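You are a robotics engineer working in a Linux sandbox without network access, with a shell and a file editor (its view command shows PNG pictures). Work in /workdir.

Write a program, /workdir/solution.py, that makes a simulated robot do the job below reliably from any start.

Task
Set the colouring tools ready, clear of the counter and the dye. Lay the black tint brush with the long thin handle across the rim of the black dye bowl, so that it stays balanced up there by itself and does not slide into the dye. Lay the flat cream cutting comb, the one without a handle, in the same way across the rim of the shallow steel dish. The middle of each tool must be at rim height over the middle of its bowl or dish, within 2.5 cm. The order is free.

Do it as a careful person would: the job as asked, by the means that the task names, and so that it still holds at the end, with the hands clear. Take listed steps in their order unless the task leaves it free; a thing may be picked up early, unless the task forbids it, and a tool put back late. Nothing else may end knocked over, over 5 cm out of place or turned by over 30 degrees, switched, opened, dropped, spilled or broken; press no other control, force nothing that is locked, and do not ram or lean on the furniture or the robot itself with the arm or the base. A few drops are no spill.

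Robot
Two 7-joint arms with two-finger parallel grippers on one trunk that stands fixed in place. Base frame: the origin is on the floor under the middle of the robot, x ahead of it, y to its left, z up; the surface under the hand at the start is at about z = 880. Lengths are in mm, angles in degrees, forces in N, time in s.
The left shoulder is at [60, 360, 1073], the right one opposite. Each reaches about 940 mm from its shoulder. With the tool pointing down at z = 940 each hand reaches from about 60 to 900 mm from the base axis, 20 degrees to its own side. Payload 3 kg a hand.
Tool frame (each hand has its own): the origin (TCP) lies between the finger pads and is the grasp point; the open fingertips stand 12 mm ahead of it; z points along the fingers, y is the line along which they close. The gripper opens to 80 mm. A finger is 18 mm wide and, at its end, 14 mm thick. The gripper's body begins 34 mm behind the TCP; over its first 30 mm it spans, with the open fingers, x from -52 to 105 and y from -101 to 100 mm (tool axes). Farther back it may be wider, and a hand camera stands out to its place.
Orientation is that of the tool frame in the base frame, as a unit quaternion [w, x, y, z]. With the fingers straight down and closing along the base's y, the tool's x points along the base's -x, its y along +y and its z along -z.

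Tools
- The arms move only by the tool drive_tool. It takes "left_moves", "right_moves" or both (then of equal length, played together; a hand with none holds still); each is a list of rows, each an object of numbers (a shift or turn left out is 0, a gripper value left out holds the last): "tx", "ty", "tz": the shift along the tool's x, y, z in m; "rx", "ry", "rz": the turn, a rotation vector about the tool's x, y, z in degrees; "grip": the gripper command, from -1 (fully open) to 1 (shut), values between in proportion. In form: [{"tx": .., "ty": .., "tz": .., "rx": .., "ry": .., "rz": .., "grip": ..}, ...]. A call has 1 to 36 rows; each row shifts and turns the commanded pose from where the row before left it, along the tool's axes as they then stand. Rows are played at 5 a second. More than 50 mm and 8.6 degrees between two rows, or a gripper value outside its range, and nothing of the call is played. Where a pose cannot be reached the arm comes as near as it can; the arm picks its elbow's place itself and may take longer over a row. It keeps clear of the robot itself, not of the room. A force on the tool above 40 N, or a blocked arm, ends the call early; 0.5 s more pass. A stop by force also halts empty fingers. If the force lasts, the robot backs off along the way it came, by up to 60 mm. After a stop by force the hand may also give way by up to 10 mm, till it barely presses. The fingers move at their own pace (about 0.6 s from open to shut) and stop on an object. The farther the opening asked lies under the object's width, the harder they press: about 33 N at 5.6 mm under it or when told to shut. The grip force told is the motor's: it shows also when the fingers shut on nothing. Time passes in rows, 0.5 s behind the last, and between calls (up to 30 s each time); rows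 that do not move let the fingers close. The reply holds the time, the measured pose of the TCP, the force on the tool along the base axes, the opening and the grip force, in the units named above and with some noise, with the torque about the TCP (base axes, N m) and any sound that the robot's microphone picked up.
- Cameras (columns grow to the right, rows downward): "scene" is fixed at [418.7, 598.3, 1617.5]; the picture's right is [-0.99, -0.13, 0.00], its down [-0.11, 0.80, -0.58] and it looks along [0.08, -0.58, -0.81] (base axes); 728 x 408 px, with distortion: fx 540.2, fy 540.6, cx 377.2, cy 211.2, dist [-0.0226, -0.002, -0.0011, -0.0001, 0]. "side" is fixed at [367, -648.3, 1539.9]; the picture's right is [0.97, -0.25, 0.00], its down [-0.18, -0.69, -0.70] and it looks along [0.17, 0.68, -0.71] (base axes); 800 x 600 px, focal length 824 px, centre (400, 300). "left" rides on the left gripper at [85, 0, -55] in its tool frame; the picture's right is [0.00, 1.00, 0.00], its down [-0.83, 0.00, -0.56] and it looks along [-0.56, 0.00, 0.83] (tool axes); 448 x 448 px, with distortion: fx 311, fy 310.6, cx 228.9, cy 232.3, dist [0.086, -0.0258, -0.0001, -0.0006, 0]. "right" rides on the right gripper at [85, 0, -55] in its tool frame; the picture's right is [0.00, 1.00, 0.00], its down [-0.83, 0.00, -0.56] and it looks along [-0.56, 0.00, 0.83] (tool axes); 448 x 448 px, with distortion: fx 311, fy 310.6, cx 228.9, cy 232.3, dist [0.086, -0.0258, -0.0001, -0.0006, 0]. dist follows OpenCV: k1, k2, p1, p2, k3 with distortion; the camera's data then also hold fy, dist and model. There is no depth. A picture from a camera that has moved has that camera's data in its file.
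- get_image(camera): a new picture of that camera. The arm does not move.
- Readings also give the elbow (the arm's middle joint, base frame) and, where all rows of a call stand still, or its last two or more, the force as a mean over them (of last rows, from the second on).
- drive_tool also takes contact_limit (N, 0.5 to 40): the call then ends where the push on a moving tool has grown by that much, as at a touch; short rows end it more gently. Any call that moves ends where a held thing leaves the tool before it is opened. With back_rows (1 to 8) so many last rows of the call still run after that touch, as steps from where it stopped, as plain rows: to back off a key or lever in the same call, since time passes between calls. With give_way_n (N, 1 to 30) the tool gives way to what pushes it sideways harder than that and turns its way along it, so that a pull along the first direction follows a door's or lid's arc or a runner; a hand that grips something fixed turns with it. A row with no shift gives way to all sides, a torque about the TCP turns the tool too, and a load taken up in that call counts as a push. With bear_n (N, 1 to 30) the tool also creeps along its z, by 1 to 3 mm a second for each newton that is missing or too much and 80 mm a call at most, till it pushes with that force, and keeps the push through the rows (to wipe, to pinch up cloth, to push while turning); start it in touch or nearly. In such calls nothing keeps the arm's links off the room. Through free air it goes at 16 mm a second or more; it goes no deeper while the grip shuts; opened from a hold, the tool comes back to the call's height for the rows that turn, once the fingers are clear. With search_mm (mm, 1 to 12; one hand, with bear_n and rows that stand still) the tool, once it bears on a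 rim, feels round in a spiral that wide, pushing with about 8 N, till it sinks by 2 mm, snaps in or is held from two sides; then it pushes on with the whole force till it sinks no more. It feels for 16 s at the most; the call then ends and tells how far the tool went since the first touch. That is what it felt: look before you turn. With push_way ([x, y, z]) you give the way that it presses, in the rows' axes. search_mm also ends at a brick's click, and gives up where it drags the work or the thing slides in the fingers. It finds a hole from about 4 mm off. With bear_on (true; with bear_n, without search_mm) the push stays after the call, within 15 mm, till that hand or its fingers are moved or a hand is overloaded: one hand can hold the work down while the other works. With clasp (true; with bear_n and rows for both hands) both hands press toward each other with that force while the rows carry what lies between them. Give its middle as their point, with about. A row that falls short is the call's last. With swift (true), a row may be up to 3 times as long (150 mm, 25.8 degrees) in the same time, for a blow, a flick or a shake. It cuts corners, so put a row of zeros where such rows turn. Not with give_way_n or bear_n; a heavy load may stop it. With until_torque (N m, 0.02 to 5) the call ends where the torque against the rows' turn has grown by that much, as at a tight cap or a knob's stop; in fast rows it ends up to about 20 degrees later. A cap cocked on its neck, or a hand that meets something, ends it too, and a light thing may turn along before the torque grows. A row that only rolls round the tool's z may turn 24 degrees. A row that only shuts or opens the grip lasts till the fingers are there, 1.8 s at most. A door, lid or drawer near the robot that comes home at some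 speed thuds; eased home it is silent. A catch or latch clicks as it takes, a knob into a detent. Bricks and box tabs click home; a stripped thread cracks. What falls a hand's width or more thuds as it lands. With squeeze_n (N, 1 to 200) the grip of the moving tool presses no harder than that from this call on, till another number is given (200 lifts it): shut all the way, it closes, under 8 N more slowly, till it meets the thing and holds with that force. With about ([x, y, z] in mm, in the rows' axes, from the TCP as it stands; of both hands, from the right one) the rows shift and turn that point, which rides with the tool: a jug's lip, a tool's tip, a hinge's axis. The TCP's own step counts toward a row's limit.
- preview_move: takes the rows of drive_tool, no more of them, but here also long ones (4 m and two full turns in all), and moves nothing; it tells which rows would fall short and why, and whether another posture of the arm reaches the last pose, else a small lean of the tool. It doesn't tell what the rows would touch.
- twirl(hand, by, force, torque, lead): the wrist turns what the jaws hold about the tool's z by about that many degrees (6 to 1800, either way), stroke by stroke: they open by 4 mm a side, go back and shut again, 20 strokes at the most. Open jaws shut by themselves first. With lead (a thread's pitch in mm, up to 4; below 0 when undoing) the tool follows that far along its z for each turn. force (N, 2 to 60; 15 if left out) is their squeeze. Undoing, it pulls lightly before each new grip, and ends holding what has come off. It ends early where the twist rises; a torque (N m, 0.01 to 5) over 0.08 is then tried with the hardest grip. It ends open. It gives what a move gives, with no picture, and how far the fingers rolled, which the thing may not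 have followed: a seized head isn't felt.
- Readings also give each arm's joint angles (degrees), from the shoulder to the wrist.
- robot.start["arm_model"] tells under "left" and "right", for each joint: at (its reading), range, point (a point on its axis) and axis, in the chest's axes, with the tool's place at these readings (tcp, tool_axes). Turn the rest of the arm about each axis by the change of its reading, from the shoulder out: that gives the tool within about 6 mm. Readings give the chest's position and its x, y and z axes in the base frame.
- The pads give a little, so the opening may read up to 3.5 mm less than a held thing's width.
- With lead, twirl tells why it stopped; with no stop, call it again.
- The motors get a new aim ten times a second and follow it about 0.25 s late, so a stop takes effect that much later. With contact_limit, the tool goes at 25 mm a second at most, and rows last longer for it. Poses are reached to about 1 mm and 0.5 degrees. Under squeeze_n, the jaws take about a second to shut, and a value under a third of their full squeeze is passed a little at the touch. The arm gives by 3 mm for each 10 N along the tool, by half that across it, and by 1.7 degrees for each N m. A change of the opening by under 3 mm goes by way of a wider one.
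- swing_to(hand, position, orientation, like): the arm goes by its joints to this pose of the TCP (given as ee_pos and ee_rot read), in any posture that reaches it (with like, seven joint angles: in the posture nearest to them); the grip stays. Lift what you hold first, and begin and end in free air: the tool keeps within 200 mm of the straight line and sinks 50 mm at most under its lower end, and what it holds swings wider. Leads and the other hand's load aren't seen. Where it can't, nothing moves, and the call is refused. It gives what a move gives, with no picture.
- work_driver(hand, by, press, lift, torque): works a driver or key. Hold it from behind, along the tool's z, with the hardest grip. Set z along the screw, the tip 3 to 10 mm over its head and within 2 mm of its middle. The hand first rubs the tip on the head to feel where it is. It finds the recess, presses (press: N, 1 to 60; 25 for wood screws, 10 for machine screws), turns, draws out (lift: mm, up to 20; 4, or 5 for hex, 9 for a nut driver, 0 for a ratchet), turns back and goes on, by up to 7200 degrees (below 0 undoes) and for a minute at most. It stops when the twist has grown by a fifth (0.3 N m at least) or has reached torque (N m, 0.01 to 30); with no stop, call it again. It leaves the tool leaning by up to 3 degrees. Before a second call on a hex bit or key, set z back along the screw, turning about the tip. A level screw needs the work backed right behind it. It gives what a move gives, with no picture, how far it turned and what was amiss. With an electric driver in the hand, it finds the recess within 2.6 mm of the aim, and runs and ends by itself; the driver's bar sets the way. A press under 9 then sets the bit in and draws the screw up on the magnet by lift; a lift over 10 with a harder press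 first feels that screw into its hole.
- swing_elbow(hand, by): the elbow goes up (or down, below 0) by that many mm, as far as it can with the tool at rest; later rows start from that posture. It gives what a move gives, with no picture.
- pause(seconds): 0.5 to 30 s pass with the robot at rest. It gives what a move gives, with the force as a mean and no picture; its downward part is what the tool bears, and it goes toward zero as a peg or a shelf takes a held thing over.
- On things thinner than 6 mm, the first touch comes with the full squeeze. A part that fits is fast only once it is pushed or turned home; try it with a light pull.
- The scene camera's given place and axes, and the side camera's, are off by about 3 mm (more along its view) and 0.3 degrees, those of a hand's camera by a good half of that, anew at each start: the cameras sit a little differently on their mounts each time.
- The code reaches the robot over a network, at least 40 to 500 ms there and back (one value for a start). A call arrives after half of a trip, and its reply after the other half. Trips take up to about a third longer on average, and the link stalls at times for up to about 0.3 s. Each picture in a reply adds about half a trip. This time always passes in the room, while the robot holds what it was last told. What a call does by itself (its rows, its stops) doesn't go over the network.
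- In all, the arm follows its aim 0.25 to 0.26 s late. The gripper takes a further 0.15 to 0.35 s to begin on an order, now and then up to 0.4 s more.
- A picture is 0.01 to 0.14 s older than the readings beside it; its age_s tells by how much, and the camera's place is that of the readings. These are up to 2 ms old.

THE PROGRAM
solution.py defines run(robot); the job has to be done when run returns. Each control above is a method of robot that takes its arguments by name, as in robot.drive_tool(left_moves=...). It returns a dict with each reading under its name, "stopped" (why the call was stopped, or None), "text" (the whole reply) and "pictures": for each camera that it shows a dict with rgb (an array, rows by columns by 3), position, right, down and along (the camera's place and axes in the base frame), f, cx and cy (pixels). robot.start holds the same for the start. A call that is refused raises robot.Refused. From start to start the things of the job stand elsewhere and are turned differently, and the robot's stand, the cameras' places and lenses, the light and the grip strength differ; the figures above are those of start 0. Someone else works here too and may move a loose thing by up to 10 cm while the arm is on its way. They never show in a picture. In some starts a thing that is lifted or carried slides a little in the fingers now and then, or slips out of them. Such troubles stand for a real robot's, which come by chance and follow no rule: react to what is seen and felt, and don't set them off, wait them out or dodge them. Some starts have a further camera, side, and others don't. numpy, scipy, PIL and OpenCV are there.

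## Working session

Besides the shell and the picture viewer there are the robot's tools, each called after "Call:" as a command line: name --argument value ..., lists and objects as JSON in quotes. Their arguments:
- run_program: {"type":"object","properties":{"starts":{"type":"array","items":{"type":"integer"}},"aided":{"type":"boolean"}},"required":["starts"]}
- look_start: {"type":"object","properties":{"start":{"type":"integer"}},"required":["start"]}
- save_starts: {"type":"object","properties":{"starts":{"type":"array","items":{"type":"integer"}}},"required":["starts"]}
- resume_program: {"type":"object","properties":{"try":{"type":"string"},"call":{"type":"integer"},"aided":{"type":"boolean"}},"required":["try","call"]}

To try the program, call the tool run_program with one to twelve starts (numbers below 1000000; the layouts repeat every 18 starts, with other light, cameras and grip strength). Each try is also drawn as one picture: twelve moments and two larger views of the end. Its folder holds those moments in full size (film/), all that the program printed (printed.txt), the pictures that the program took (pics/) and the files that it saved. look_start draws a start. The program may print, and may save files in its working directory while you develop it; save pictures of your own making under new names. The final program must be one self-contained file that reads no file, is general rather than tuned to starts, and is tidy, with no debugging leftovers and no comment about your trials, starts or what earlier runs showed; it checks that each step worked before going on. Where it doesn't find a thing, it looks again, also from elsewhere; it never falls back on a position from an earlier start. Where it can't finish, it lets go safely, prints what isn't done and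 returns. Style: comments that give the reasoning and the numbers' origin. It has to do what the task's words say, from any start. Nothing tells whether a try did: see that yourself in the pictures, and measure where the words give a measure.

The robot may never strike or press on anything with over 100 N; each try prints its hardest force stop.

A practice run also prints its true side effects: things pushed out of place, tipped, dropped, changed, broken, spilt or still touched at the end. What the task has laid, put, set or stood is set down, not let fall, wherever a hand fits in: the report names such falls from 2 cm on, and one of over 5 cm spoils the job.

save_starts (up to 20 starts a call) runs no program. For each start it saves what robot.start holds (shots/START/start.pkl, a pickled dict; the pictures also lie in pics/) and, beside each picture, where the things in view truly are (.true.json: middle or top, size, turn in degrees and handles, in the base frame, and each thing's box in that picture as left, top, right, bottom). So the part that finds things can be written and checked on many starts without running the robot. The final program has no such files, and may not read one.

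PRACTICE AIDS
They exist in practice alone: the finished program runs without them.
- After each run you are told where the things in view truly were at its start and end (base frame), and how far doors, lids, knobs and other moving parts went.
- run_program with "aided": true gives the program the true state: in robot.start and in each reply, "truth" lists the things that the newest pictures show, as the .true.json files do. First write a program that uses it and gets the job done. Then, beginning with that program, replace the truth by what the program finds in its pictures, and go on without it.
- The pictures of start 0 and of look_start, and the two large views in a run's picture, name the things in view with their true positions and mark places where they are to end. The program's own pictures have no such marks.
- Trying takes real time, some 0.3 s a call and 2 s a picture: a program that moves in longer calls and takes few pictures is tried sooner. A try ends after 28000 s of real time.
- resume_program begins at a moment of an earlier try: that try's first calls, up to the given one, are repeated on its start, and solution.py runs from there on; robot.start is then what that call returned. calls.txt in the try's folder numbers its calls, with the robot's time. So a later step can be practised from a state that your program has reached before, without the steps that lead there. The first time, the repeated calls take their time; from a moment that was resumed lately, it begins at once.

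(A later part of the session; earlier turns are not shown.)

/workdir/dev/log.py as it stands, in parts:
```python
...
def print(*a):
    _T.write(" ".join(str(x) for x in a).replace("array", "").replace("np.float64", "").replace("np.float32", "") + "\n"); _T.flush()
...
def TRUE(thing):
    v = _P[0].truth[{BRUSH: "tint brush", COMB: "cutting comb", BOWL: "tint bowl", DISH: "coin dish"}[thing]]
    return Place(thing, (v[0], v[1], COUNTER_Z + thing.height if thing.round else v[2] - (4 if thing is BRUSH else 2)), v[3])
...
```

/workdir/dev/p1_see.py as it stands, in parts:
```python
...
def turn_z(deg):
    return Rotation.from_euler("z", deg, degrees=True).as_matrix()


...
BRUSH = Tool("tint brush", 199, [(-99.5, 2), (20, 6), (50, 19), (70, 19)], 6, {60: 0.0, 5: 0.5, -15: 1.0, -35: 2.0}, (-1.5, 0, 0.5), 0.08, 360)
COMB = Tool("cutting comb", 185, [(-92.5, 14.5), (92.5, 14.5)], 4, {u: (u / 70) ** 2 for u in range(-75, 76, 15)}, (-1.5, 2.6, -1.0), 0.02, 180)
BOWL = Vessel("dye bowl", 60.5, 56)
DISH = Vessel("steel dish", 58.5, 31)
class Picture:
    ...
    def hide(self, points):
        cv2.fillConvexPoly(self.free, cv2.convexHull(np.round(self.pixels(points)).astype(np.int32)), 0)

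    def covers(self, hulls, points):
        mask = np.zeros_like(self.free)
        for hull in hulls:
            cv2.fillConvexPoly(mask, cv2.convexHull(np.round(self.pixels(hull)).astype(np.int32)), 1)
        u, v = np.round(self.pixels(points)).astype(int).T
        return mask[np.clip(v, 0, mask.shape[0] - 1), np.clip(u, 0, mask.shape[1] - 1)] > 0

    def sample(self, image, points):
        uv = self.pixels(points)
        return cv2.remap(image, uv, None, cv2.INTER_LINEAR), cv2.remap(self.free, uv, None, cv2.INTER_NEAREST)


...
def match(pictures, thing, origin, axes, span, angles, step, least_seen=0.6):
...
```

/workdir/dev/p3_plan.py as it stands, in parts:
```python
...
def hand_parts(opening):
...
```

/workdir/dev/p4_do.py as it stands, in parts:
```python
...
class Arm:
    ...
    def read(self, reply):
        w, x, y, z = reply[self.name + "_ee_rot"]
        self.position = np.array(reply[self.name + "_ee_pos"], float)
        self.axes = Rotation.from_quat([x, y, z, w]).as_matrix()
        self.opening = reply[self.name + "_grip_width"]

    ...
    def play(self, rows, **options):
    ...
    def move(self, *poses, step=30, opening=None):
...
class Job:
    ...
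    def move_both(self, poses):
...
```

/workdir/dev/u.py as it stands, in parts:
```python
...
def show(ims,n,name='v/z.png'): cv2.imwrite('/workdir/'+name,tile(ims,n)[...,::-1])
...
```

```bash
cd /workdir; nproc; free -g | head -2
cat > dev/data.py <<'E'
# collects pictures with truth and arm state from logs
import sys,pickle,glob,numpy as np
from scipy.spatial.transform import Rotation
NM={'tint brush':'brush','cutting comb':'comb','tint bowl':'bowl','coin dish':'dish'}
def shots(d):
    start,L=pickle.load(open(d+'/log.pkl','rb')); last=start; T={}; out=[]
    for n,name,k,r in L:
        if 'left_ee_pos' in r: last=r
        for t in r.get('truth',[]):
            if t['name'] in NM: T[NM[t['name']]]=np.array(t['centre']+[t['yaw'],t['tilt']])
        if name=='get_image':
            H={}
            for h in('left','right'):
                w,x,y,z=last[h+'_ee_rot']; H[h]=(np.array(last[h+'_ee_pos']),Rotation.from_quat([x,y,z,w]).as_matrix(),last[h+'_grip_width'])
            out.append(dict(n=n,cam=k['camera'],data=r['pictures'][k['camera']],hands=H,T=dict(T),run=d))
    return out
def surveys(d):
    S=[s for s in shots(d) if s['cam'] in s['hands'] and abs(s['hands'][s['cam']][0][2]-1210)<6 and abs(s['hands'][s['cam']][1][0,1])<.03 and s['hands'][s['cam']][1][2,0]>0.03]
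    return [S[i:i+12] for i in range(0,len(S)-11,12)]
E
python3 - <<'E'
import sys; sys.path.insert(0,'dev')
from data import *
from u import show
import cv2
for d in sorted(glob.glob('runs/00[46]_*')): print(d,len(surveys(d)),len(shots(d)))
ims=[]
for d in ('runs/006_start26','runs/006_start29','runs/006_start31'):
    S=[s for s in shots(d) if s['n'] not in {x['n'] for v in surveys(d) for x in v}]
    W=[s for s in S if s['hands'][s['cam']][0][2]>1150]; H=[s for s in S if s['hands'][s['cam']][2]<40]
    ims+=[cv2.resize(x['data']['rgb'],(336,336)) for x in (H[0],W[-5],H[3],W[-2])]
show(ims,4)
E
```

```text
2
               total        used        free      shared  buff/cache   available
Mem:               3           0           3           0           0           3
runs/004_start18 5 82
runs/004_start25 5 78
runs/006_start26 3 54
runs/006_start27 3 54
runs/006_start28 3 54
runs/006_start29 4 68
runs/006_start30 3 54
runs/006_start31 3 54
```

View /workdir/v/z.png

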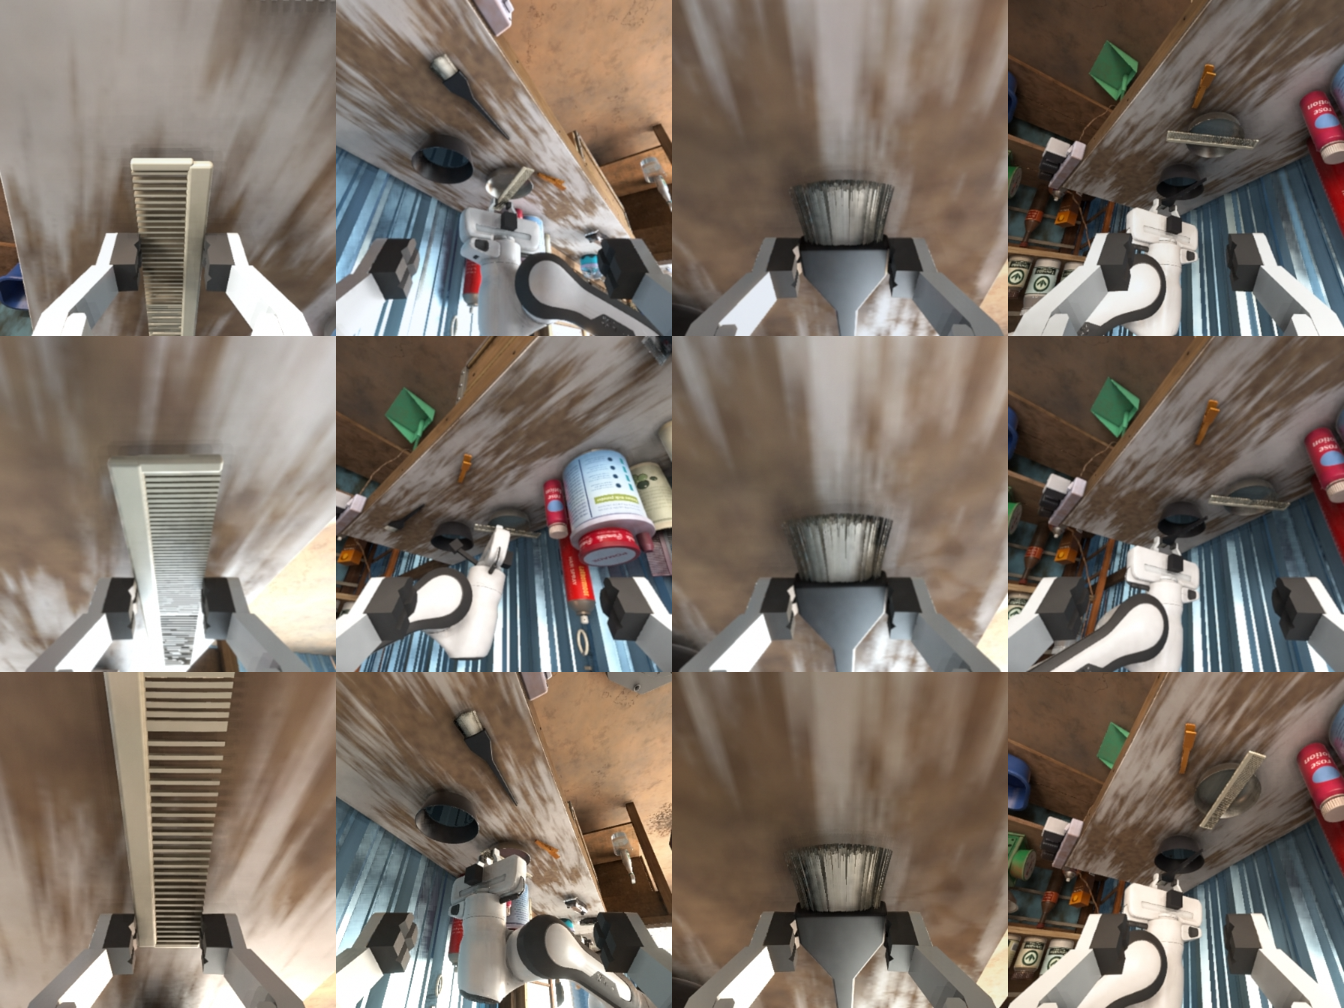

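```bash
cd /workdir; cat > dev/x2.py <<'E'
def run(robot):
    job=Job(robot); L,R=job.arms
    job.move_both([np.r_[a.aim[:2],1210,0,0] for a in job.arms]); job.move_both([(480,400,1210,0,0),(480,-400,1210,0,0)])
    robot.get_image(camera='scene')
    for thing,arm,yaw,dx,z in ((DISH,L,-90,-25,30),(BOWL,R,90,0,30),(BRUSH,R,90,0,22),(COMB,L,-78,-15,22)):
        p=TRUE(thing).position; print('APPROACH',thing.name,p)
        try:
            arm.move((520,p[1],1120,yaw,0))
            for q in np.linspace((p[0]+dx-30,p[1],p[2]+z+150,yaw,0),(p[0]+dx,p[1],p[2]+z,yaw,0),7): arm.move(q)
            arm.play([{}]*5)
        except Setback as s: print(s)
        try:
            arm.move((520,p[1],1120,yaw,0),(480,400*arm.side,1210,0,0))
        except Setback as s: print(s)
E
cat dev/p1_see.py dev/p2_room.py dev/p3_plan.py dev/p4_do.py dev/x2.py dev/log.py > solution.py
```

```text
(no output)
```

Call:
run_program --starts '[18,32,33,34,35,36,37,38,39,40]' --aided true

```text
start 18: the program ran to its end; ended at 78 s after 43 calls; force stops 0; side effects: tint brush lies in tint bowl, not on its rim; picture: runs/007_start18/film.png
truly, at the start (base frame, mm): tint brush middle [550.0, -230.0, 884.0], turned -90.0 degrees; tint bowl middle [680.0, -180.0, 908.0], turned -90.0 degrees; cutting comb middle [530.0, 256.0, 882.0], turned -78.0 degrees; coin dish middle [694.0, 4.0, 895.0], turned -93.0 degrees; pomade lid middle [729.0, 235.0, 1071.0], turned -90.0 degrees; pomade tin middle [729.0, 235.0, 1057.0], turned -90.0 degrees; tin lid middle [735.0, 244.0, 1037.0], turned -122.0 degrees; alum stick middle [758.0, 288.0, 1056.0], turned -90.0 degrees; lid middle [715.0, 154.0, 1004.0], turned -124.0 degrees; lid middle [728.0, 386.0, 1010.0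], turned -119.0 degrees; milk powder tin middle [735.0, 244.0, 959.0], turned -122.0 degrees; lotion bottle middle [715.0, 154.0, 944.0], turned -124.0 degrees; clipper oil bottle middle [728.0, 386.0, 949.0], turned -119.0 degrees; handled comb middle [817.0, 293.0, 987.0], turned -30.0 degrees; power strip switch middle [429.0, -317.0, 849.0], turned to 14.0 degrees (shut -14.0, open 14.0); handled comb middle [840.0, 314.0, 1003.0], turned -33.0 degrees
truly, at the end (base frame, mm): tint brush middle [550.0, -230.0, 884.0], turned -90.0 degrees; tint bowl middle [681.0, -180.0, 908.0], turned -90.0 degrees; cutting comb middle [530.0, 256.0, 882.0], turned -78.0 degrees; coin dish middle [650.0, -35.0, 895.0], turned -96.0 degrees; lid middle [728.0, 386.0, 1010.0], turned -119.0 degrees; black hair clipper switch middle [540.0, 534.0, 920.0], slid to -0.0 (shut 0.0, open 9.0); black hair clipper taper lever middle [581.0, 464.0, 907.0], turned to -0.0 degrees (shut 0.0, open 50.0); pomade lid middle [729.0, 235.0, 1071.0], turned -90.0 degrees; black hair clipper middle [550.0, 482.0, 900.0], turned -170.0 degrees; alum stick middle [758.0, 288.0, 1056.0], turned -90.0 degrees; pomade tin middle [729.0, 235.0, 1057.0], turned -90.0 degrees; tin lid middle [735.0, 244.0, 1037.0], turned -122.0 degrees; power adapter middle [409.0, -414.0, 848.0], turned -90.0 degrees; clipper oil bottle middle [728.0, 386.0, 949.0], turned -119.0 degrees; lamp plug middle [413.0, -468.0, 850.0], turned -90.0 degrees; power strip switch middle [429.0, -317.0, 849.0], turned to 14.0 degrees (shut -14.0, open 14.0)
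truly, parts that move: power strip switch turns from -14 (shut) to 14 (open) degrees: 14 at the start, 14 to 14 on the way, 14 at the end; hair spray can button slides from 0 (shut) to 3 (open) mm: -0 at the start, -0 to -0 on the way, -0 at the end; black hair clipper switch slides from 0 (shut) to 9 (open) mm: -0 at the start, -0 to -0 on the way, -0 at the end; black hair clipper taper lever turns from 0 (shut) to 50 (open) degrees: -0 at the start, -0 to -0 on the way, -0 at the end; orange hair clip jaw turns from 0 (shut) to 30 (open) degrees: -0 at the start, -0 to -0 on the way, -0 at the end; shallow plywood drawer slides from 0 (shut) to 260 (open) mm: 0 at the start, 0 to 0 on the way, 0 at the end

start 32: the program ran to its end; ended at 76 s after 43 calls; force stops 0; side effects: tint brush lies in tint bowl, not on its rim; picture: runs/007_start32/film.png
truly, at the start (base frame, mm): tint brush middle [650.0, -180.0, 884.0], turned -90.0 degrees; tint bowl middle [780.0, -130.0, 908.0], turned -90.0 degrees; cutting comb middle [620.0, 326.0, 882.0], turned -78.0 degrees; coin dish middle [775.0, 87.0, 895.0], turned 164.0 degrees; power strip switch middle [529.0, -267.0, 849.0], turned to 14.0 degrees (shut -14.0, open 14.0); phone charger middle [506.0, -307.0, 838.0], turned -90.0 degrees; power adapter middle [509.0, -364.0, 848.0], turned -90.0 degrees; orange hair clip jaw middle [639.0, 102.0, 892.0], turned to -0.0 degrees (shut 0.0, open 30.0); hair clip middle [640.0, 100.0, 881.0], turned -65.0 degrees; lamp plug middle [513.0, -418.0, 850.0], turned -90.0 degrees; pomade lid middle [829.0, 285.0, 1071.0], turned -90.0 degrees; pomade tin middle [829.0, 285.0, 1057.0], turned -90.0 degrees; lid middle [815.0, 204.0, 1004.0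], turned -124.0 degrees; tin lid middle [835.0, 294.0, 1037.0], turned -122.0 degrees; alum stick middle [858.0, 338.0, 1056.0], turned -90.0 degrees; lotion bottle middle [815.0, 204.0, 944.0], turned -124.0 degrees
truly, at the end (base frame, mm): tint brush middle [650.0, -180.0, 884.0], turned -90.0 degrees; tint bowl middle [780.0, -130.0, 908.0], turned -90.0 degrees; cutting comb middle [620.0, 326.0, 882.0], turned -78.0 degrees; coin dish middle [815.0, 45.0, 895.0], turned 164.0 degrees; lamp plug middle [513.0, -418.0, 850.0], turned -90.0 degrees; power adapter middle [509.0, -364.0, 848.0], turned -90.0 degrees; black hair clipper middle [650.0, 532.0, 900.0], turned -170.0 degrees; black hair clipper switch middle [640.0, 584.0, 920.0], slid to -0.0 (shut 0.0, open 9.0); black hair clipper taper lever middle [681.0, 514.0, 907.0], turned to -0.0 degrees (shut 0.0, open 50.0); phone charger middle [506.0, -307.0, 838.0], turned -90.0 degrees; power strip switch middle [529.0, -267.0, 849.0], turned to 14.0 degrees (shut -14.0, open 14.0); pomade lid middle [829.0, 285.0, 1071.0], turned -90.0 degrees; pomade tin middle [829.0, 285.0, 1057.0], turned -90.0 degrees; lid middle [828.0, 436.0, 1010.0], turned -119.0 degrees; tin lid middle [835.0, 294.0, 1037.0], turned -122.0 degrees; alum stick middle [858.0, 338.0, 1056.0], turned -90.0 degrees
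truly, parts that move: power strip switch turns from -14 (shut) to 14 (open) degrees: 14 at the start, 14 to 14 on the way, 14 at the end; orange hair clip jaw turns from 0 (shut) to 30 (open) degrees: -0 at the start, -0 to -0 on the way, -0 at the end; black hair clipper switch slides from 0 (shut) to 9 (open) mm: -0 at the start, -0 to -0 on the way, -0 at the end; black hair clipper taper lever turns from 0 (shut) to 50 (open) degrees: -0 at the start, -0 to -0 on the way, -0 at the end; hair spray can button slides from 0 (shut) to 3 (open) mm: -0 at the start, -0 to -0 on the way, -0 at the end; shallow plywood drawer slides from 0 (shut) to 260 (open) mm: 0 at the start, 0 to 0 on the way, 0 at the end

start 33: the program ran to its end; ended at 72 s after 43 calls; force stops 0; side effects: tint brush lies in tint bowl, not on its rim; picture: runs/007_start33/film.png
truly, at the start (base frame, mm): tint brush middle [600.0, -230.0, 884.0], turned -90.0 degrees; tint bowl middle [730.0, -180.0, 908.0], turned -90.0 degrees; cutting comb middle [624.0, 261.0, 882.0], turned -78.0 degrees; coin dish middle [677.0, 38.0, 895.0], turned -92.0 degrees; pomade lid middle [779.0, 235.0, 1071.0], turned -90.0 degrees; pomade tin middle [779.0, 235.0, 1057.0], turned -90.0 degrees; tin lid middle [785.0, 244.0, 1037.0], turned -122.0 degrees; lid middle [765.0, 154.0, 1004.0], turned -124.0 degrees; alum stick middle [808.0, 288.0, 1056.0], turned -90.0 degrees; lid middle [778.0, 386.0, 1010.0], turned -119.0 degrees; milk powder tin middle [785.0, 244.0, 959.0], turned -122.0 degrees; lotion bottle middle [765.0, 154.0, 944.0], turned -124.0 degrees; orange hair clip jaw middle [589.0, 52.0, 892.0], turned to -0.0 degrees (shut 0.0, open 30.0); clipper oil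 bottle middle [778.0, 386.0, 949.0], turned -119.0 degrees; hair spray can button middle [882.0, 117.0, 1149.0], slid to -0.0 (shut 0.0, open 3.0); hair clip middle [590.0, 50.0, 881.0], turned -65.0 degrees
truly, at the end (base frame, mm): tint brush middle [600.0, -230.0, 884.0], turned -90.0 degrees; tint bowl middle [731.0, -180.0, 908.0], turned -90.0 degrees; cutting comb middle [624.0, 261.0, 882.0], turned -78.0 degrees; coin dish middle [677.0, 38.0, 895.0], turned -92.0 degrees; black hair clipper switch middle [590.0, 534.0, 920.0], slid to -0.0 (shut 0.0, open 9.0); black hair clipper middle [600.0, 482.0, 900.0], turned -170.0 degrees; black hair clipper taper lever middle [631.0, 464.0, 907.0], turned to -0.0 degrees (shut 0.0, open 50.0); lid middle [778.0, 386.0, 1010.0], turned -119.0 degrees; power adapter middle [458.0, -414.0, 848.0], turned -90.0 degrees; lamp plug middle [463.0, -468.0, 850.0], turned -90.0 degrees; pomade lid middle [779.0, 235.0, 1071.0], turned -90.0 degrees; power strip switch middle [479.0, -317.0, 849.0], turned to 14.0 degrees (shut -14.0, open 14.0); phone charger middle [456.0, -357.0, 838.0], turned -90.0 degrees; pomade tin middle [779.0, 235.0, 1057.0], turned -90.0 degrees; alum stick middle [808.0, 288.0, 1056.0], turned -90.0 degrees; tin lid middle [785.0, 244.0, 1037.0], turned -122.0 degrees
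truly, parts that move: orange hair clip jaw turns from 0 (shut) to 30 (open) degrees: -0 at the start, -0 to -0 on the way, -0 at the end; hair spray can button slides from 0 (shut) to 3 (open) mm: -0 at the start, -0 to -0 on the way, -0 at the end; black hair clipper switch slides from 0 (shut) to 9 (open) mm: -0 at the start, -0 to -0 on the way, -0 at the end; black hair clipper taper lever turns from 0 (shut) to 50 (open) degrees: -0 at the start, -0 to -0 on the way, -0 at the end; power strip switch turns from -14 (shut) to 14 (open) degrees: 14 at the start, 14 to 14 on the way, 14 at the end

start 34: the program ran to its end; ended at 78 s after 38 calls; force stops 0; side effects: tint brush lies in tint bowl, not on its rim; picture: runs/007_start34/film.png
truly, at the start (base frame, mm): tint brush middle [650.0, -280.0, 884.0], turned -90.0 degrees; tint bowl middle [780.0, -230.0, 908.0], turned -90.0 degrees; cutting comb middle [677.0, 188.0, 882.0], turned -78.0 degrees; coin dish middle [811.0, -3.0, 895.0], turned 178.0 degrees; pomade lid middle [829.0, 185.0, 1071.0], turned -90.0 degrees; pomade tin middle [829.0, 185.0, 1057.0], turned -90.0 degrees; tin lid middle [835.0, 194.0, 1037.0], turned -122.0 degrees; lid middle [815.0, 104.0, 1004.0], turned -124.0 degrees; alum stick middle [858.0, 238.0, 1056.0], turned -90.0 degrees; power strip switch middle [529.0, -367.0, 849.0], turned to 14.0 degrees (shut -14.0, open 14.0); lid middle [828.0, 336.0, 1010.0], turned -119.0 degrees; milk powder tin middle [835.0, 194.0, 959.0], turned -122.0 degrees; phone charger middle [506.0, -407.0, 838.0], turned -90.0 degrees; lotion bottle middle [815.0, 104.0, 944.0], turned -124.0 degrees; power adapter middle [508.0, -464.0, 848.0], turned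 -90.0 degrees; orange hair clip jaw middle [639.0, 2.0, 892.0], turned to -0.0 degrees (shut 0.0, open 30.0)
truly, at the end (base frame, mm): tint brush middle [650.0, -280.0, 884.0], turned -90.0 degrees; tint bowl middle [782.0, -229.0, 908.0], turned -90.0 degrees; cutting comb middle [677.0, 188.0, 882.0], turned -78.0 degrees; coin dish middle [811.0, -3.0, 895.0], turned 178.0 degrees; black hair clipper middle [650.0, 432.0, 900.0], turned -170.0 degrees; black hair clipper taper lever middle [681.0, 414.0, 907.0], turned to -0.0 degrees (shut 0.0, open 50.0); power strip switch middle [529.0, -367.0, 849.0], turned to 14.0 degrees (shut -14.0, open 14.0); power adapter middle [508.0, -464.0, 848.0], turned -90.0 degrees; phone charger middle [506.0, -407.0, 838.0], turned -90.0 degrees; lamp plug middle [513.0, -518.0, 850.0], turned -90.0 degrees; lid middle [828.0, 336.0, 1010.0], turned -119.0 degrees; pomade lid middle [829.0, 185.0, 1071.0], turned -90.0 degrees; alum stick middle [858.0, 238.0, 1056.0], turned -90.0 degrees; pomade tin middle [829.0, 185.0, 1057.0], turned -90.0 degrees; tin lid middle [835.0, 194.0, 1037.0], turned -122.0 degrees; clipper oil bottle middle [828.0, 336.0, 949.0], turned -119.0 degrees
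truly, parts that move: power strip switch turns from -14 (shut) to 14 (open) degrees: 14 at the start, 14 to 14 on the way, 14 at the end; orange hair clip jaw turns from 0 (shut) to 30 (open) degrees: -0 at the start, -0 to -0 on the way, -0 at the end; hair spray can button slides from 0 (shut) to 3 (open) mm: -0 at the start, -0 to -0 on the way, -0 at the end; black hair clipper taper lever turns from 0 (shut) to 50 (open) degrees: -0 at the start, -0 to -0 on the way, -0 at the end

start 35: the program ran to its end; ended at 73 s after 36 calls; force stops 0; side effects: tint brush lies in tint bowl, not on its rim; picture: runs/007_start35/film.png
truly, at the start (base frame, mm): tint brush middle [650.0, -230.0, 884.0], turned -90.0 degrees; tint bowl middle [780.0, -180.0, 908.0], turned -90.0 degrees; cutting comb middle [652.0, 271.0, 882.0], turned -78.0 degrees; coin dish middle [848.0, -14.0, 895.0], turned 7.0 degrees; power strip switch middle [529.0, -317.0, 849.0], turned to 14.0 degrees (shut -14.0, open 14.0); phone charger middle [506.0, -357.0, 838.0], turned -90.0 degrees; power adapter middle [508.0, -414.0, 848.0], turned -90.0 degrees; lamp plug middle [513.0, -468.0, 850.0], turned -90.0 degrees; orange hair clip jaw middle [639.0, 52.0, 892.0], turned to -0.0 degrees (shut 0.0, open 30.0); hair clip middle [640.0, 50.0, 881.0], turned -65.0 degrees; pomade lid middle [829.0, 235.0, 1071.0], turned -90.0 degrees; lid middle [815.0, 154.0, 1004.0], turned -124.0 degrees; pomade tin middle [829.0, 235.0, 1057.0], turned -90.0 degrees; tin lid middle [835.0, 244.0, 1037.0], turned -122.0 degrees; lotion bottle middle [815.0, 154.0, 944.0], turned -124.0 degrees; alum stick middle [858.0, 288.0, 1056.0], turned -90.0 degrees
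truly, at the end (base frame, mm): tint brush middle [650.0, -230.0, 884.0], turned -90.0 degrees; tint bowl middle [780.0, -180.0, 908.0], turned -90.0 degrees; cutting comb middle [652.0, 271.0, 882.0], turned -78.0 degrees; coin dish middle [848.0, -14.0, 895.0], turned 7.0 degrees; black hair clipper switch middle [640.0, 534.0, 920.0], slid to -0.0 (shut 0.0, open 9.0); power adapter middle [508.0, -414.0, 848.0], turned -90.0 degrees; black hair clipper middle [650.0, 482.0, 900.0], turned -170.0 degrees; lamp plug middle [513.0, -468.0, 850.0], turned -90.0 degrees; black hair clipper taper lever middle [681.0, 464.0, 907.0], turned to -0.0 degrees (shut 0.0, open 50.0); power strip switch middle [529.0, -317.0, 849.0], turned to 14.0 degrees (shut -14.0, open 14.0); phone charger middle [506.0, -357.0, 838.0], turned -90.0 degrees; lid middle [828.0, 386.0, 1010.0], turned -119.0 degrees; pomade lid middle [829.0, 235.0, 1071.0], turned -90.0 degrees; pomade tin middle [829.0, 235.0, 1057.0], turned -90.0 degrees; alum stick middle [858.0, 288.0, 1056.0], turned -90.0 degrees; tin lid middle [835.0, 244.0, 1037.0], turned -122.0 degrees
truly, parts that move: power strip switch turns from -14 (shut) to 14 (open) degrees: 14 at the start, 14 to 14 on the way, 14 at the end; orange hair clip jaw turns from 0 (shut) to 30 (open) degrees: -0 at the start, -0 to -0 on the way, -0 at the end; black hair clipper switch slides from 0 (shut) to 9 (open) mm: -0 at the start, -0 to -0 on the way, -0 at the end; black hair clipper taper lever turns from 0 (shut) to 50 (open) degrees: -0 at the start, -0 to -0 on the way, -0 at the end; hair spray can button slides from 0 (shut) to 3 (open) mm: -0 at the start, -0 to -0 on the way, -0 at the end; shallow plywood drawer slides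 from 0 (shut) to 260 (open) mm: 0 at the start, 0 to 0 on the way, 0 at the end

start 36: the program ran to its end; ended at 72 s after 43 calls; force stops 0; side effects: tint brush lies in tint bowl, not on its rim; picture: runs/007_start36/film.png
truly, at the start (base frame, mm): tint brush middle [550.0, -230.0, 884.0], turned -90.0 degrees; tint bowl middle [680.0, -180.0, 908.0], turned -90.0 degrees; cutting comb middle [530.0, 256.0, 882.0], turned -78.0 degrees; coin dish middle [694.0, 4.0, 895.0], turned -93.0 degrees; pomade lid middle [729.0, 235.0, 1071.0], turned -90.0 degrees; pomade tin middle [729.0, 235.0, 1057.0], turned -90.0 degrees; tin lid middle [735.0, 244.0, 1037.0], turned -122.0 degrees; alum stick middle [758.0, 288.0, 1056.0], turned -90.0 degrees; lid middle [715.0, 154.0, 1004.0], turned -124.0 degrees; lid middle [728.0, 386.0, 1010.0], turned -119.0 degrees; milk powder tin middle [735.0, 244.0, 959.0], turned -122.0 degrees; lotion bottle middle [715.0, 154.0, 944.0], turned -124.0 degrees; clipper oil bottle middle [728.0, 386.0, 949.0], turned -119.0 degrees; handled comb middle [817.0, 293.0, 987.0], turned -30.0 degrees; black hair clipper taper lever middle [581.0, 464.0, 907.0], turned to -0.0 degrees (shut 0.0, open 50.0); handled comb middle [840.0, 314.0, 1003.0], turned -33.0 degrees
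truly, at the end (base frame, mm): tint brush middle [550.0, -230.0, 884.0], turned -90.0 degrees; tint bowl middle [681.0, -180.0, 908.0], turned -90.0 degrees; cutting comb middle [530.0, 256.0, 882.0], turned -78.0 degrees; coin dish middle [694.0, 4.0, 895.0], turned -93.0 degrees; lid middle [728.0, 386.0, 1010.0], turned -119.0 degrees; black hair clipper switch middle [540.0, 534.0, 920.0], slid to -0.0 (shut 0.0, open 9.0); black hair clipper taper lever middle [581.0, 464.0, 907.0], turned to -0.0 degrees (shut 0.0, open 50.0); black hair clipper middle [550.0, 482.0, 900.0], turned -170.0 degrees; pomade lid middle [729.0, 235.0, 1071.0], turned -90.0 degrees; alum stick middle [758.0, 288.0, 1056.0], turned -90.0 degrees; pomade tin middle [729.0, 235.0, 1057.0], turned -90.0 degrees; tin lid middle [735.0, 244.0, 1037.0], turned -122.0 degrees; power adapter middle [409.0, -414.0, 848.0], turned -90.0 degrees; clipper oil bottle middle [728.0, 386.0, 949.0], turned -119.0 degrees; lamp plug middle [413.0, -468.0, 850.0], turned -90.0 degrees; power strip switch middle [429.0, -317.0, 849.0], turned to 14.0 degrees (shut -14.0, open 14.0)
truly, parts that move: black hair clipper taper lever turns from 0 (shut) to 50 (open) degrees: -0 at the start, -0 to -0 on the way, -0 at the end; hair spray can button slides from 0 (shut) to 3 (open) mm: -0 at the start, -0 to -0 on the way, -0 at the end; black hair clipper switch slides from 0 (shut) to 9 (open) mm: -0 at the start, -0 to -0 on the way, -0 at the end; power strip switch turns from -14 (shut) to 14 (open) degrees: 14 at the start, 14 to 14 on the way, 14 at the end; orange hair clip jaw turns from 0 (shut) to 30 (open) degrees: -0 at the start, -0 to -0 on the way, -0 at the end

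start 37: the program ran to its end; ended at 67 s after 38 calls; force stops 0; side effects: tint brush lies in tint bowl, not on its rim; picture: runs/007_start37/film.png
truly, at the start (base frame, mm): tint brush middle [600.0, -230.0, 884.0], turned -90.0 degrees; tint bowl middle [730.0, -180.0, 908.0], turned -90.0 degrees; cutting comb middle [599.0, 193.0, 882.0], turned -78.0 degrees; coin dish middle [803.0, -17.0, 895.0], turned -93.0 degrees; lid middle [765.0, 154.0, 1004.0], turned -124.0 degrees; pomade lid middle [779.0, 235.0, 1071.0], turned -90.0 degrees; pomade tin middle [779.0, 235.0, 1057.0], turned -90.0 degrees; tin lid middle [785.0, 244.0, 1037.0], turned -122.0 degrees; lotion bottle middle [765.0, 154.0, 944.0], turned -124.0 degrees; orange hair clip jaw middle [589.0, 52.0, 892.0], turned to -0.0 degrees (shut 0.0, open 30.0); hair clip middle [590.0, 50.0, 881.0], turned -65.0 degrees; alum stick middle [808.0, 288.0, 1056.0], turned -90.0 degrees; milk powder tin middle [785.0, 244.0, 959.0], turned -122.0 degrees; hair spray can button middle [882.0, 117.0, 1149.0], slid to -0.0 (shut 0.0, open 3.0); lid middle [778.0, 386.0, 1010.0], turned -119.0 degrees; hair spray can middle [882.0, 117.0, 1010.0], turned -123.0 degrees
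truly, at the end (base frame, mm): tint brush middle [600.0, -230.0, 884.0], turned -90.0 degrees; tint bowl middle [730.0, -180.0, 908.0], turned -90.0 degrees; cutting comb middle [599.0, 193.0, 882.0], turned -78.0 degrees; coin dish middle [803.0, -17.0, 895.0], turned -93.0 degrees; black hair clipper switch middle [590.0, 534.0, 920.0], slid to -0.0 (shut 0.0, open 9.0); black hair clipper middle [600.0, 482.0, 900.0], turned -170.0 degrees; black hair clipper taper lever middle [631.0, 464.0, 907.0], turned to -0.0 degrees (shut 0.0, open 50.0); lid middle [778.0, 386.0, 1010.0], turned -119.0 degrees; power adapter middle [458.0, -414.0, 848.0], turned -90.0 degrees; lamp plug middle [463.0, -468.0, 850.0], turned -90.0 degrees; pomade lid middle [779.0, 235.0, 1071.0], turned -90.0 degrees; power strip switch middle [479.0, -317.0, 849.0], turned to 14.0 degrees (shut -14.0, open 14.0); phone charger middle [456.0, -357.0, 838.0], turned -90.0 degrees; pomade tin middle [779.0, 235.0, 1057.0], turned -90.0 degrees; alum stick middle [808.0, 288.0, 1056.0], turned -90.0 degrees; tin lid middle [785.0, 244.0, 1037.0], turned -122.0 degrees
truly, parts that move: orange hair clip jaw turns from 0 (shut) to 30 (open) degrees: -0 at the start, -0 to -0 on the way, -0 at the end; hair spray can button slides from 0 (shut) to 3 (open) mm: -0 at the start, -0 to -0 on the way, -0 at the end; black hair clipper switch slides from 0 (shut) to 9 (open) mm: -0 at the start, -0 to -0 on the way, -0 at the end; black hair clipper taper lever turns from 0 (shut) to 50 (open) degrees: -0 at the start, -0 to -0 on the way, -0 at the end; power strip switch turns from -14 (shut) to 14 (open) degrees: 14 at the start, 14 to 14 on the way, 14 at the end

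start 38: the program ran to its end; ended at 76 s after 43 calls; force stops 0; side effects: tint brush lies in tint bowl, not on its rim; picture: runs/007_start38/film.png
truly, at the start (base frame, mm): tint brush middle [550.0, -230.0, 884.0], turned -90.0 degrees; tint bowl middle [680.0, -180.0, 908.0], turned -90.0 degrees; cutting comb middle [566.0, 235.0, 882.0], turned -78.0 degrees; coin dish middle [766.0, -12.0, 895.0], turned 1.0 degrees; pomade lid middle [729.0, 235.0, 1071.0], turned -90.0 degrees; lid middle [715.0, 154.0, 1004.0], turned -124.0 degrees; pomade tin middle [729.0, 235.0, 1057.0], turned -90.0 degrees; tin lid middle [735.0, 244.0, 1037.0], turned -122.0 degrees; alum stick middle [758.0, 288.0, 1056.0], turned -90.0 degrees; lotion bottle middle [715.0, 154.0, 944.0], turned -124.0 degrees; hair spray can button middle [832.0, 117.0, 1149.0], slid to -0.0 (shut 0.0, open 3.0); milk powder tin middle [735.0, 244.0, 959.0], turned -122.0 degrees; hair spray can middle [832.0, 117.0, 1010.0], turned -123.0 degrees; orange hair clip jaw middle [539.0, 52.0, 892.0], turned to -0.0 degrees (shut 0.0, open 30.0); hair clip middle [540.0, 50.0, 881.0], turned -65.0 degrees; handled comb middle [817.0, 293.0, 987.0], turned -30.0 degrees
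truly, at the end (base frame, mm): tint brush middle [550.0, -230.0, 884.0], turned -90.0 degrees; tint bowl middle [680.0, -180.0, 908.0], turned -90.0 degrees; cutting comb middle [566.0, 235.0, 882.0], turned -78.0 degrees; coin dish middle [766.0, -12.0, 895.0], turned 1.0 degrees; lid middle [728.0, 386.0, 1010.0], turned -119.0 degrees; black hair clipper switch middle [540.0, 534.0, 920.0], slid to -0.0 (shut 0.0, open 9.0); black hair clipper taper lever middle [581.0, 464.0, 907.0], turned to -0.0 degrees (shut 0.0, open 50.0); black hair clipper middle [550.0, 482.0, 900.0], turned -170.0 degrees; pomade lid middle [729.0, 235.0, 1071.0], turned -90.0 degrees; alum stick middle [758.0, 288.0, 1056.0], turned -90.0 degrees; pomade tin middle [729.0, 235.0, 1057.0], turned -90.0 degrees; tin lid middle [735.0, 244.0, 1037.0], turned -122.0 degrees; clipper oil bottle middle [728.0, 386.0, 949.0], turned -119.0 degrees; power adapter middle [408.0, -414.0, 848.0], turned -90.0 degrees; lamp plug middle [413.0, -468.0, 850.0], turned -90.0 degrees; power strip switch middle [429.0, -317.0, 849.0], turned to 14.0 degrees (shut -14.0, open 14.0)
truly, parts that move: hair spray can button slides from 0 (shut) to 3 (open) mm: -0 at the start, -0 to -0 on the way, -0 at the end; orange hair clip jaw turns from 0 (shut) to 30 (open) degrees: -0 at the start, -0 to -0 on the way, -0 at the end; black hair clipper switch slides from 0 (shut) to 9 (open) mm: -0 at the start, -0 to -0 on the way, -0 at the end; black hair clipper taper lever turns from 0 (shut) to 50 (open) degrees: -0 at the start, -0 to -0 on the way, -0 at the end; power strip switch turns from -14 (shut) to 14 (open) degrees: 14 at the start, 14 to 14 on the way, 14 at the end

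start 39: the program ran to its end; ended at 74 s after 43 calls; force stops 0; side effects: tint brush lies in tint bowl, not on its rim; picture: runs/007_start39/film.png
truly, at the start (base frame, mm): tint brush middle [550.0, -180.0, 884.0], turned -90.0 degrees; tint bowl middle [680.0, -130.0, 908.0], turned -90.0 degrees; cutting comb middle [588.0, 283.0, 882.0], turned -78.0 degrees; coin dish middle [761.0, 36.0, 895.0], turned -11.0 degrees; pomade lid middle [729.0, 285.0, 1071.0], turned -90.0 degrees; pomade tin middle [729.0, 285.0, 1057.0], turned -90.0 degrees; power strip switch middle [429.0, -267.0, 849.0], turned to 14.0 degrees (shut -14.0, open 14.0); lid middle [715.0, 204.0, 1004.0], turned -124.0 degrees; tin lid middle [735.0, 294.0, 1037.0], turned -122.0 degrees; phone charger middle [406.0, -307.0, 838.0], turned -90.0 degrees; orange hair clip jaw middle [539.0, 102.0, 892.0], turned to -0.0 degrees (shut 0.0, open 30.0); alum stick middle [758.0, 338.0, 1056.0], turned -90.0 degrees; hair clip middle [540.0, 100.0, 881.0], turned -65.0 degrees; lotion bottle middle [715.0, 204.0, 944.0], turned -124.0 degrees; power adapter middle [408.0, -364.0, 848.0], turned -90.0 degrees; milk powder tin middle [735.0, 294.0, 959.0], turned -122.0 degrees
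truly, at the end (base frame, mm): tint brush middle [550.0, -180.0, 884.0], turned -90.0 degrees; tint bowl middle [681.0, -130.0, 908.0], turned -90.0 degrees; cutting comb middle [588.0, 283.0, 882.0], turned -78.0 degrees; coin dish middle [761.0, 36.0, 895.0], turned -11.0 degrees; pomade lid middle [731.0, 284.0, 1071.0], turned -90.0 degrees; pomade tin middle [731.0, 284.0, 1057.0], turned -90.0 degrees; lid middle [728.0, 436.0, 1010.0], turned -119.0 degrees; alum stick middle [759.0, 337.0, 1056.0], turned -90.0 degrees; tin lid middle [737.0, 294.0, 1037.0], turned -122.0 degrees; black hair clipper taper lever middle [581.0, 514.0, 907.0], turned to -0.0 degrees (shut 0.0, open 50.0); black hair clipper middle [550.0, 532.0, 900.0], turned -170.0 degrees; black hair clipper switch middle [541.0, 584.0, 920.0], slid to -0.0 (shut 0.0, open 9.0); lid middle [715.0, 204.0, 1004.0], turned -124.0 degrees; lamp plug middle [413.0, -418.0, 850.0], turned -90.0 degrees; clipper oil bottle middle [728.0, 436.0, 949.0], turned -119.0 degrees; power adapter middle [408.0, -364.0, 848.0], turned -90.0 degrees
truly, parts that move: power strip switch turns from -14 (shut) to 14 (open) degrees: 14 at the start, 14 to 14 on the way, 14 at the end; orange hair clip jaw turns from 0 (shut) to 30 (open) degrees: -0 at the start, -0 to -0 on the way, -0 at the end; hair spray can button slides from 0 (shut) to 3 (open) mm: -0 at the start, -0 to -0 on the way, -0 at the end; black hair clipper taper lever turns from 0 (shut) to 50 (open) degrees: -0 at the start, -0 to -0 on the way, -0 at the end; black hair clipper switch slides from 0 (shut) to 9 (open) mm: -0 at the start, -0 to -0 on the way, -0 at the end

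start 40: the program ran to its end; ended at 75 s after 38 calls; force stops 0; side effects: tint brush lies in tint bowl, not on its rim; picture: runs/007_start40/film.png
truly, at the start (base frame, mm): tint brush middle [600.0, -230.0, 884.0], turned -90.0 degrees; tint bowl middle [730.0, -180.0, 908.0], turned -90.0 degrees; cutting comb middle [560.0, 241.0, 882.0], turned -78.0 degrees; coin dish middle [793.0, -20.0, 895.0], turned 83.0 degrees; power strip switch middle [479.0, -317.0, 849.0], turned to 14.0 degrees (shut -14.0, open 14.0); lid middle [765.0, 154.0, 1004.0], turned -124.0 degrees; pomade lid middle [779.0, 235.0, 1071.0], turned -90.0 degrees; orange hair clip jaw middle [589.0, 52.0, 892.0], turned to -0.0 degrees (shut 0.0, open 30.0); pomade tin middle [779.0, 235.0, 1057.0], turned -90.0 degrees; phone charger middle [456.0, -357.0, 838.0], turned -90.0 degrees; power adapter middle [458.0, -414.0, 848.0], turned -90.0 degrees; hair clip middle [590.0, 50.0, 881.0], turned -65.0 degrees; tin lid middle [785.0, 244.0, 1037.0], turned -122.0 degrees; lamp plug middle [463.0, -468.0, 850.0], turned -90.0 degrees; lotion bottle middle [765.0, 154.0, 944.0], turned -124.0 degrees; alum stick middle [808.0, 288.0, 1056.0], turned -90.0 degrees
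truly, at the end (base frame, mm): tint brush middle [600.0, -230.0, 884.0], turned -90.0 degrees; tint bowl middle [731.0, -180.0, 908.0], turned -90.0 degrees; cutting comb middle [560.0, 241.0, 882.0], turned -78.0 degrees; coin dish middle [793.0, -20.0, 895.0], turned 83.0 degrees; black hair clipper switch middle [590.0, 534.0, 920.0], slid to -0.0 (shut 0.0, open 9.0); black hair clipper middle [600.0, 482.0, 900.0], turned -170.0 degrees; black hair clipper taper lever middle [631.0, 464.0, 907.0], turned to -0.0 degrees (shut 0.0, open 50.0); lid middle [778.0, 386.0, 1010.0], turned -119.0 degrees; power adapter middle [458.0, -414.0, 848.0], turned -90.0 degrees; lamp plug middle [463.0, -468.0, 850.0], turned -90.0 degrees; pomade lid middle [779.0, 235.0, 1071.0], turned -90.0 degrees; power strip switch middle [479.0, -317.0, 849.0], turned to 14.0 degrees (shut -14.0, open 14.0); phone charger middle [456.0, -357.0, 838.0], turned -90.0 degrees; pomade tin middle [779.0, 235.0, 1057.0], turned -90.0 degrees; alum stick middle [808.0, 288.0, 1056.0], turned -90.0 degrees; tin lid middle [785.0, 244.0, 1037.0], turned -122.0 degrees
truly, parts that move: power strip switch turns from -14 (shut) to 14 (open) degrees: 14 at the start, 14 to 14 on the way, 14 at the end; orange hair clip jaw turns from 0 (shut) to 30 (open) degrees: -0 at the start, -0 to -0 on the way, -0 at the end; hair spray can button slides from 0 (shut) to 3 (open) mm: -0 at the start, -0 to -0 on the way, -0 at the end; black hair clipper switch slides from 0 (shut) to 9 (open) mm: -0 at the start, -0 to -0 on the way, -0 at the end; black hair clipper taper lever turns from 0 (shut) to 50 (open) degrees: -0 at the start, -0 to -0 on the way, -0 at the end; shallow plywood drawer slides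 from 0 (shut) to 260 (open) mm: 0 at the start, 0 to 0 on the way, 0 at the end
```

```bash
cd /workdir; for d in runs/007_*; do echo == $d; grep -B2 TRUTH $d/log.txt | cut -c1-75; grep -c 'stopped\|short' $d/log.txt; done
```

```text
== runs/007_start18
   #9 t13.0 left n1 [659.2, 4.8, 991.9] F [-1.0, -0.6, 1.5] w 80.0 0.0 q7 -
   #10 t13.9 left n1 [664.9, 5.7, 967.2] F [-0.1, 0.4, -0.6] w 80.0 0.1 q7 
   TRUTH #10 coin dish [666. -20. 895. -95.   0.]
   #11 t15.6 left n1 [670.2, 4.7, 940.6] F [0.0, 0.4, -0.5] w 80.0 0.1 q7 -
   TRUTH #11 coin dish [650. -35. 895. -96.   0.]
0
== runs/007_start32
   #9 t12.2 left n1 [738.0, 87.0, 994.0] F [0.1, 0.0, 0.1] w 80.0 0.1 q7 -6
   #10 t13.2 left n1 [743.4, 85.9, 967.5] F [-1.2, -0.2, -1.0] w 80.0 0.0 q
   TRUTH #10 coin dish [815.  45. 895. 164.   0.]
0
== runs/007_start33
0
== runs/007_start34
1
== runs/007_start35
1
== runs/007_start36
0
== runs/007_start37
1
== runs/007_start38
0
== runs/007_start39
0
== runs/007_start40
1
```

```bash
cd /workdir
cat > dev/t4.py <<'E'
import sys,time; sys.path.insert(0,'dev')
from data import *
from u import show
exec(''.join(open(f'dev/{f}.py').read() for f in('p1_see','p2_room','p3_plan')))
def P(s,mask=True,tool=None):
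    p=Picture(s['data'],s['hands'][s['cam']])
    o=s['hands']['left' if s['cam']=='right' else 'right']
    if mask and o[0][2]<1100:
        for part in hand_parts(o[2]): p.hide(o[0]+part@o[1].T)
    if tool:
        t=s['T'][tool]; th=BRUSH if tool=='brush' else COMB
        q=th.points+th.normals/np.linalg.norm(th.normals,axis=1)[:,None]*-3
        for sel in ((q[:,0]<22),(q[:,0]>18)):
            p.hide(np.vstack([np.c_[q[sel],0*q[sel,0]+z]@turn_z(t[3]).T+t[:3] for z in(-4,4)]))
    return p
def grad(p,grid):
    plan,free=p.sample(p.log,grid); free=cv2.erode(free,np.ones((5,5),'u1')).astype('f4')
    plan=cv2.GaussianBlur(plan,(0,0),1.0).mean(2)
    g=np.dstack([np.gradient(plan,axis=k) for k in(0,1)]); return g/np.sqrt((g*g).sum(2,keepdims=True)+.03**2)*free[...,None],free
def track(ref,cur,c,th):
    st=1.5; R=56; S=74
    a,b=np.meshgrid(*[np.arange(-R-S,R+S+1)*st]*2,indexing='ij'); grid=np.dstack([c[0]+a,c[1]+b,0*a+880+th.height])
    g0,f0=grad(ref,grid); g1,f1=grad(cur,grid)
    hull=np.vstack([np.c_[th.points[::10]*k+c[:2],np.full(36,z)] for k,z in((1.07,880+th.height),(.8,880))])
    m=(ref.covers([hull],grid.reshape(-1,3)).reshape(a.shape)*f0)[S:-S,S:-S].astype('f4'); t=g0[S:-S,S:-S]*m[...,None]
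    mt=lambda A,B: cv2.matchTemplate(A.astype('f4'),B.astype('f4'),cv2.TM_CCORR)
    e=(t*t).sum(2); seen=mt(f1,e)/e.sum()
    sc=mt(g1,t)/np.sqrt(np.maximum(seen,.25)*e.sum()*np.maximum(mt((g1*g1).sum(2),m),.25*e.sum()))
    d=np.hypot(a,b)[R:-R,R:-R]
    return sc[d<6].max(),sc[d>15].max(),seen[S,S],cur.sample(cur.rgb,grid)[0]*(.4+.6*f1[...,None])
if __name__=='__main__':
  ims=[]
  for d in sorted(glob.glob('runs/006_*')):
    ids={x['n'] for v in surveys(d) for x in v}; S=[s for s in shots(d) if s['n'] not in ids]
    ref=None
    for i,s in enumerate(S):
        if s['hands'][s['cam']][0][2]<1150: continue
        o=s['hands']['left' if s['cam']=='right' else 'right']
        if o[0][2]>1100: ref=s; continue
        if S[i-2]['cam']==s['cam'] and S[i-2] is not ref and S[i-2]['hands'][s['cam']][0][2]>1150: continue
        tool,v,th=('brush','bowl',BOWL) if o[2]>33 else ('comb','dish',DISH)
        c=s['T'][v]; row=''
        for nm,p in(('ref',P(ref)),('hover',P(s,1,tool)),('own',P(S[i-1],0,tool))):
            org=np.r_[c[:2],880+th.height]
            t=match([p],th,org,np.eye(3),(7,7),[0],1.0,.3)[0]; f=[x for x in match([p],th,org,np.eye(3),(110,110),[0],1.5,.3) if np.linalg.norm(x[1]-org)>15]
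            row+=' %s %.2f/%.2f'%(nm,t[0],f[0][0])
        a,b,seen,im=track(P(ref),P(s,1,tool),c,th); ims.append(im)
        print(d[-2:],v,row,' track %.2f/%.2f seen %.2f'%(a,b,seen))
  show(ims,4)
E
python3 dev/t4.py
```

```text
26 dish  ref 0.46/0.14 hover 0.54/0.23 own 0.54/0.24  track 0.94/0.32 seen 0.61
26 bowl  ref 0.64/0.18 hover 0.65/0.21 own 0.26/0.20  track 0.95/0.34 seen 0.66
27 dish  ref 0.53/0.16 hover 0.36/0.20 own 0.44/0.20  track 0.91/0.40 seen 0.30
27 bowl  ref 0.49/0.15 hover 0.47/0.20 own 0.30/0.26  track 0.88/0.36 seen 0.67
28 dish  ref 0.21/0.32 hover 0.34/0.45 own 0.70/0.22  track 0.48/0.34 seen 0.39
28 bowl  ref 0.46/0.17 hover 0.48/0.20 own 0.22/0.23  track 0.93/0.35 seen 0.71
29 dish  ref 0.15/0.15 hover 0.22/0.32 own 0.60/0.27  track 0.37/0.36 seen 0.56
29 bowl  ref 0.60/0.19 hover 0.63/0.20 own 0.13/0.20  track 0.95/0.39 seen 0.68
30 dish  ref 0.53/0.15 hover 0.17/0.22 own 0.00/0.25  track 0.46/0.26 seen 0.16
30 bowl  ref 0.68/0.19 hover 0.66/0.22 own 0.15/0.19  track 0.94/0.30 seen 0.66
31 dish  ref 0.51/0.19 hover 0.48/0.27 own 0.49/0.22  track 0.90/0.37 seen 0.25
31 bowl  ref 0.72/0.15 hover 0.75/0.18 own 0.24/0.19  track 0.95/0.40 seen 0.71
```

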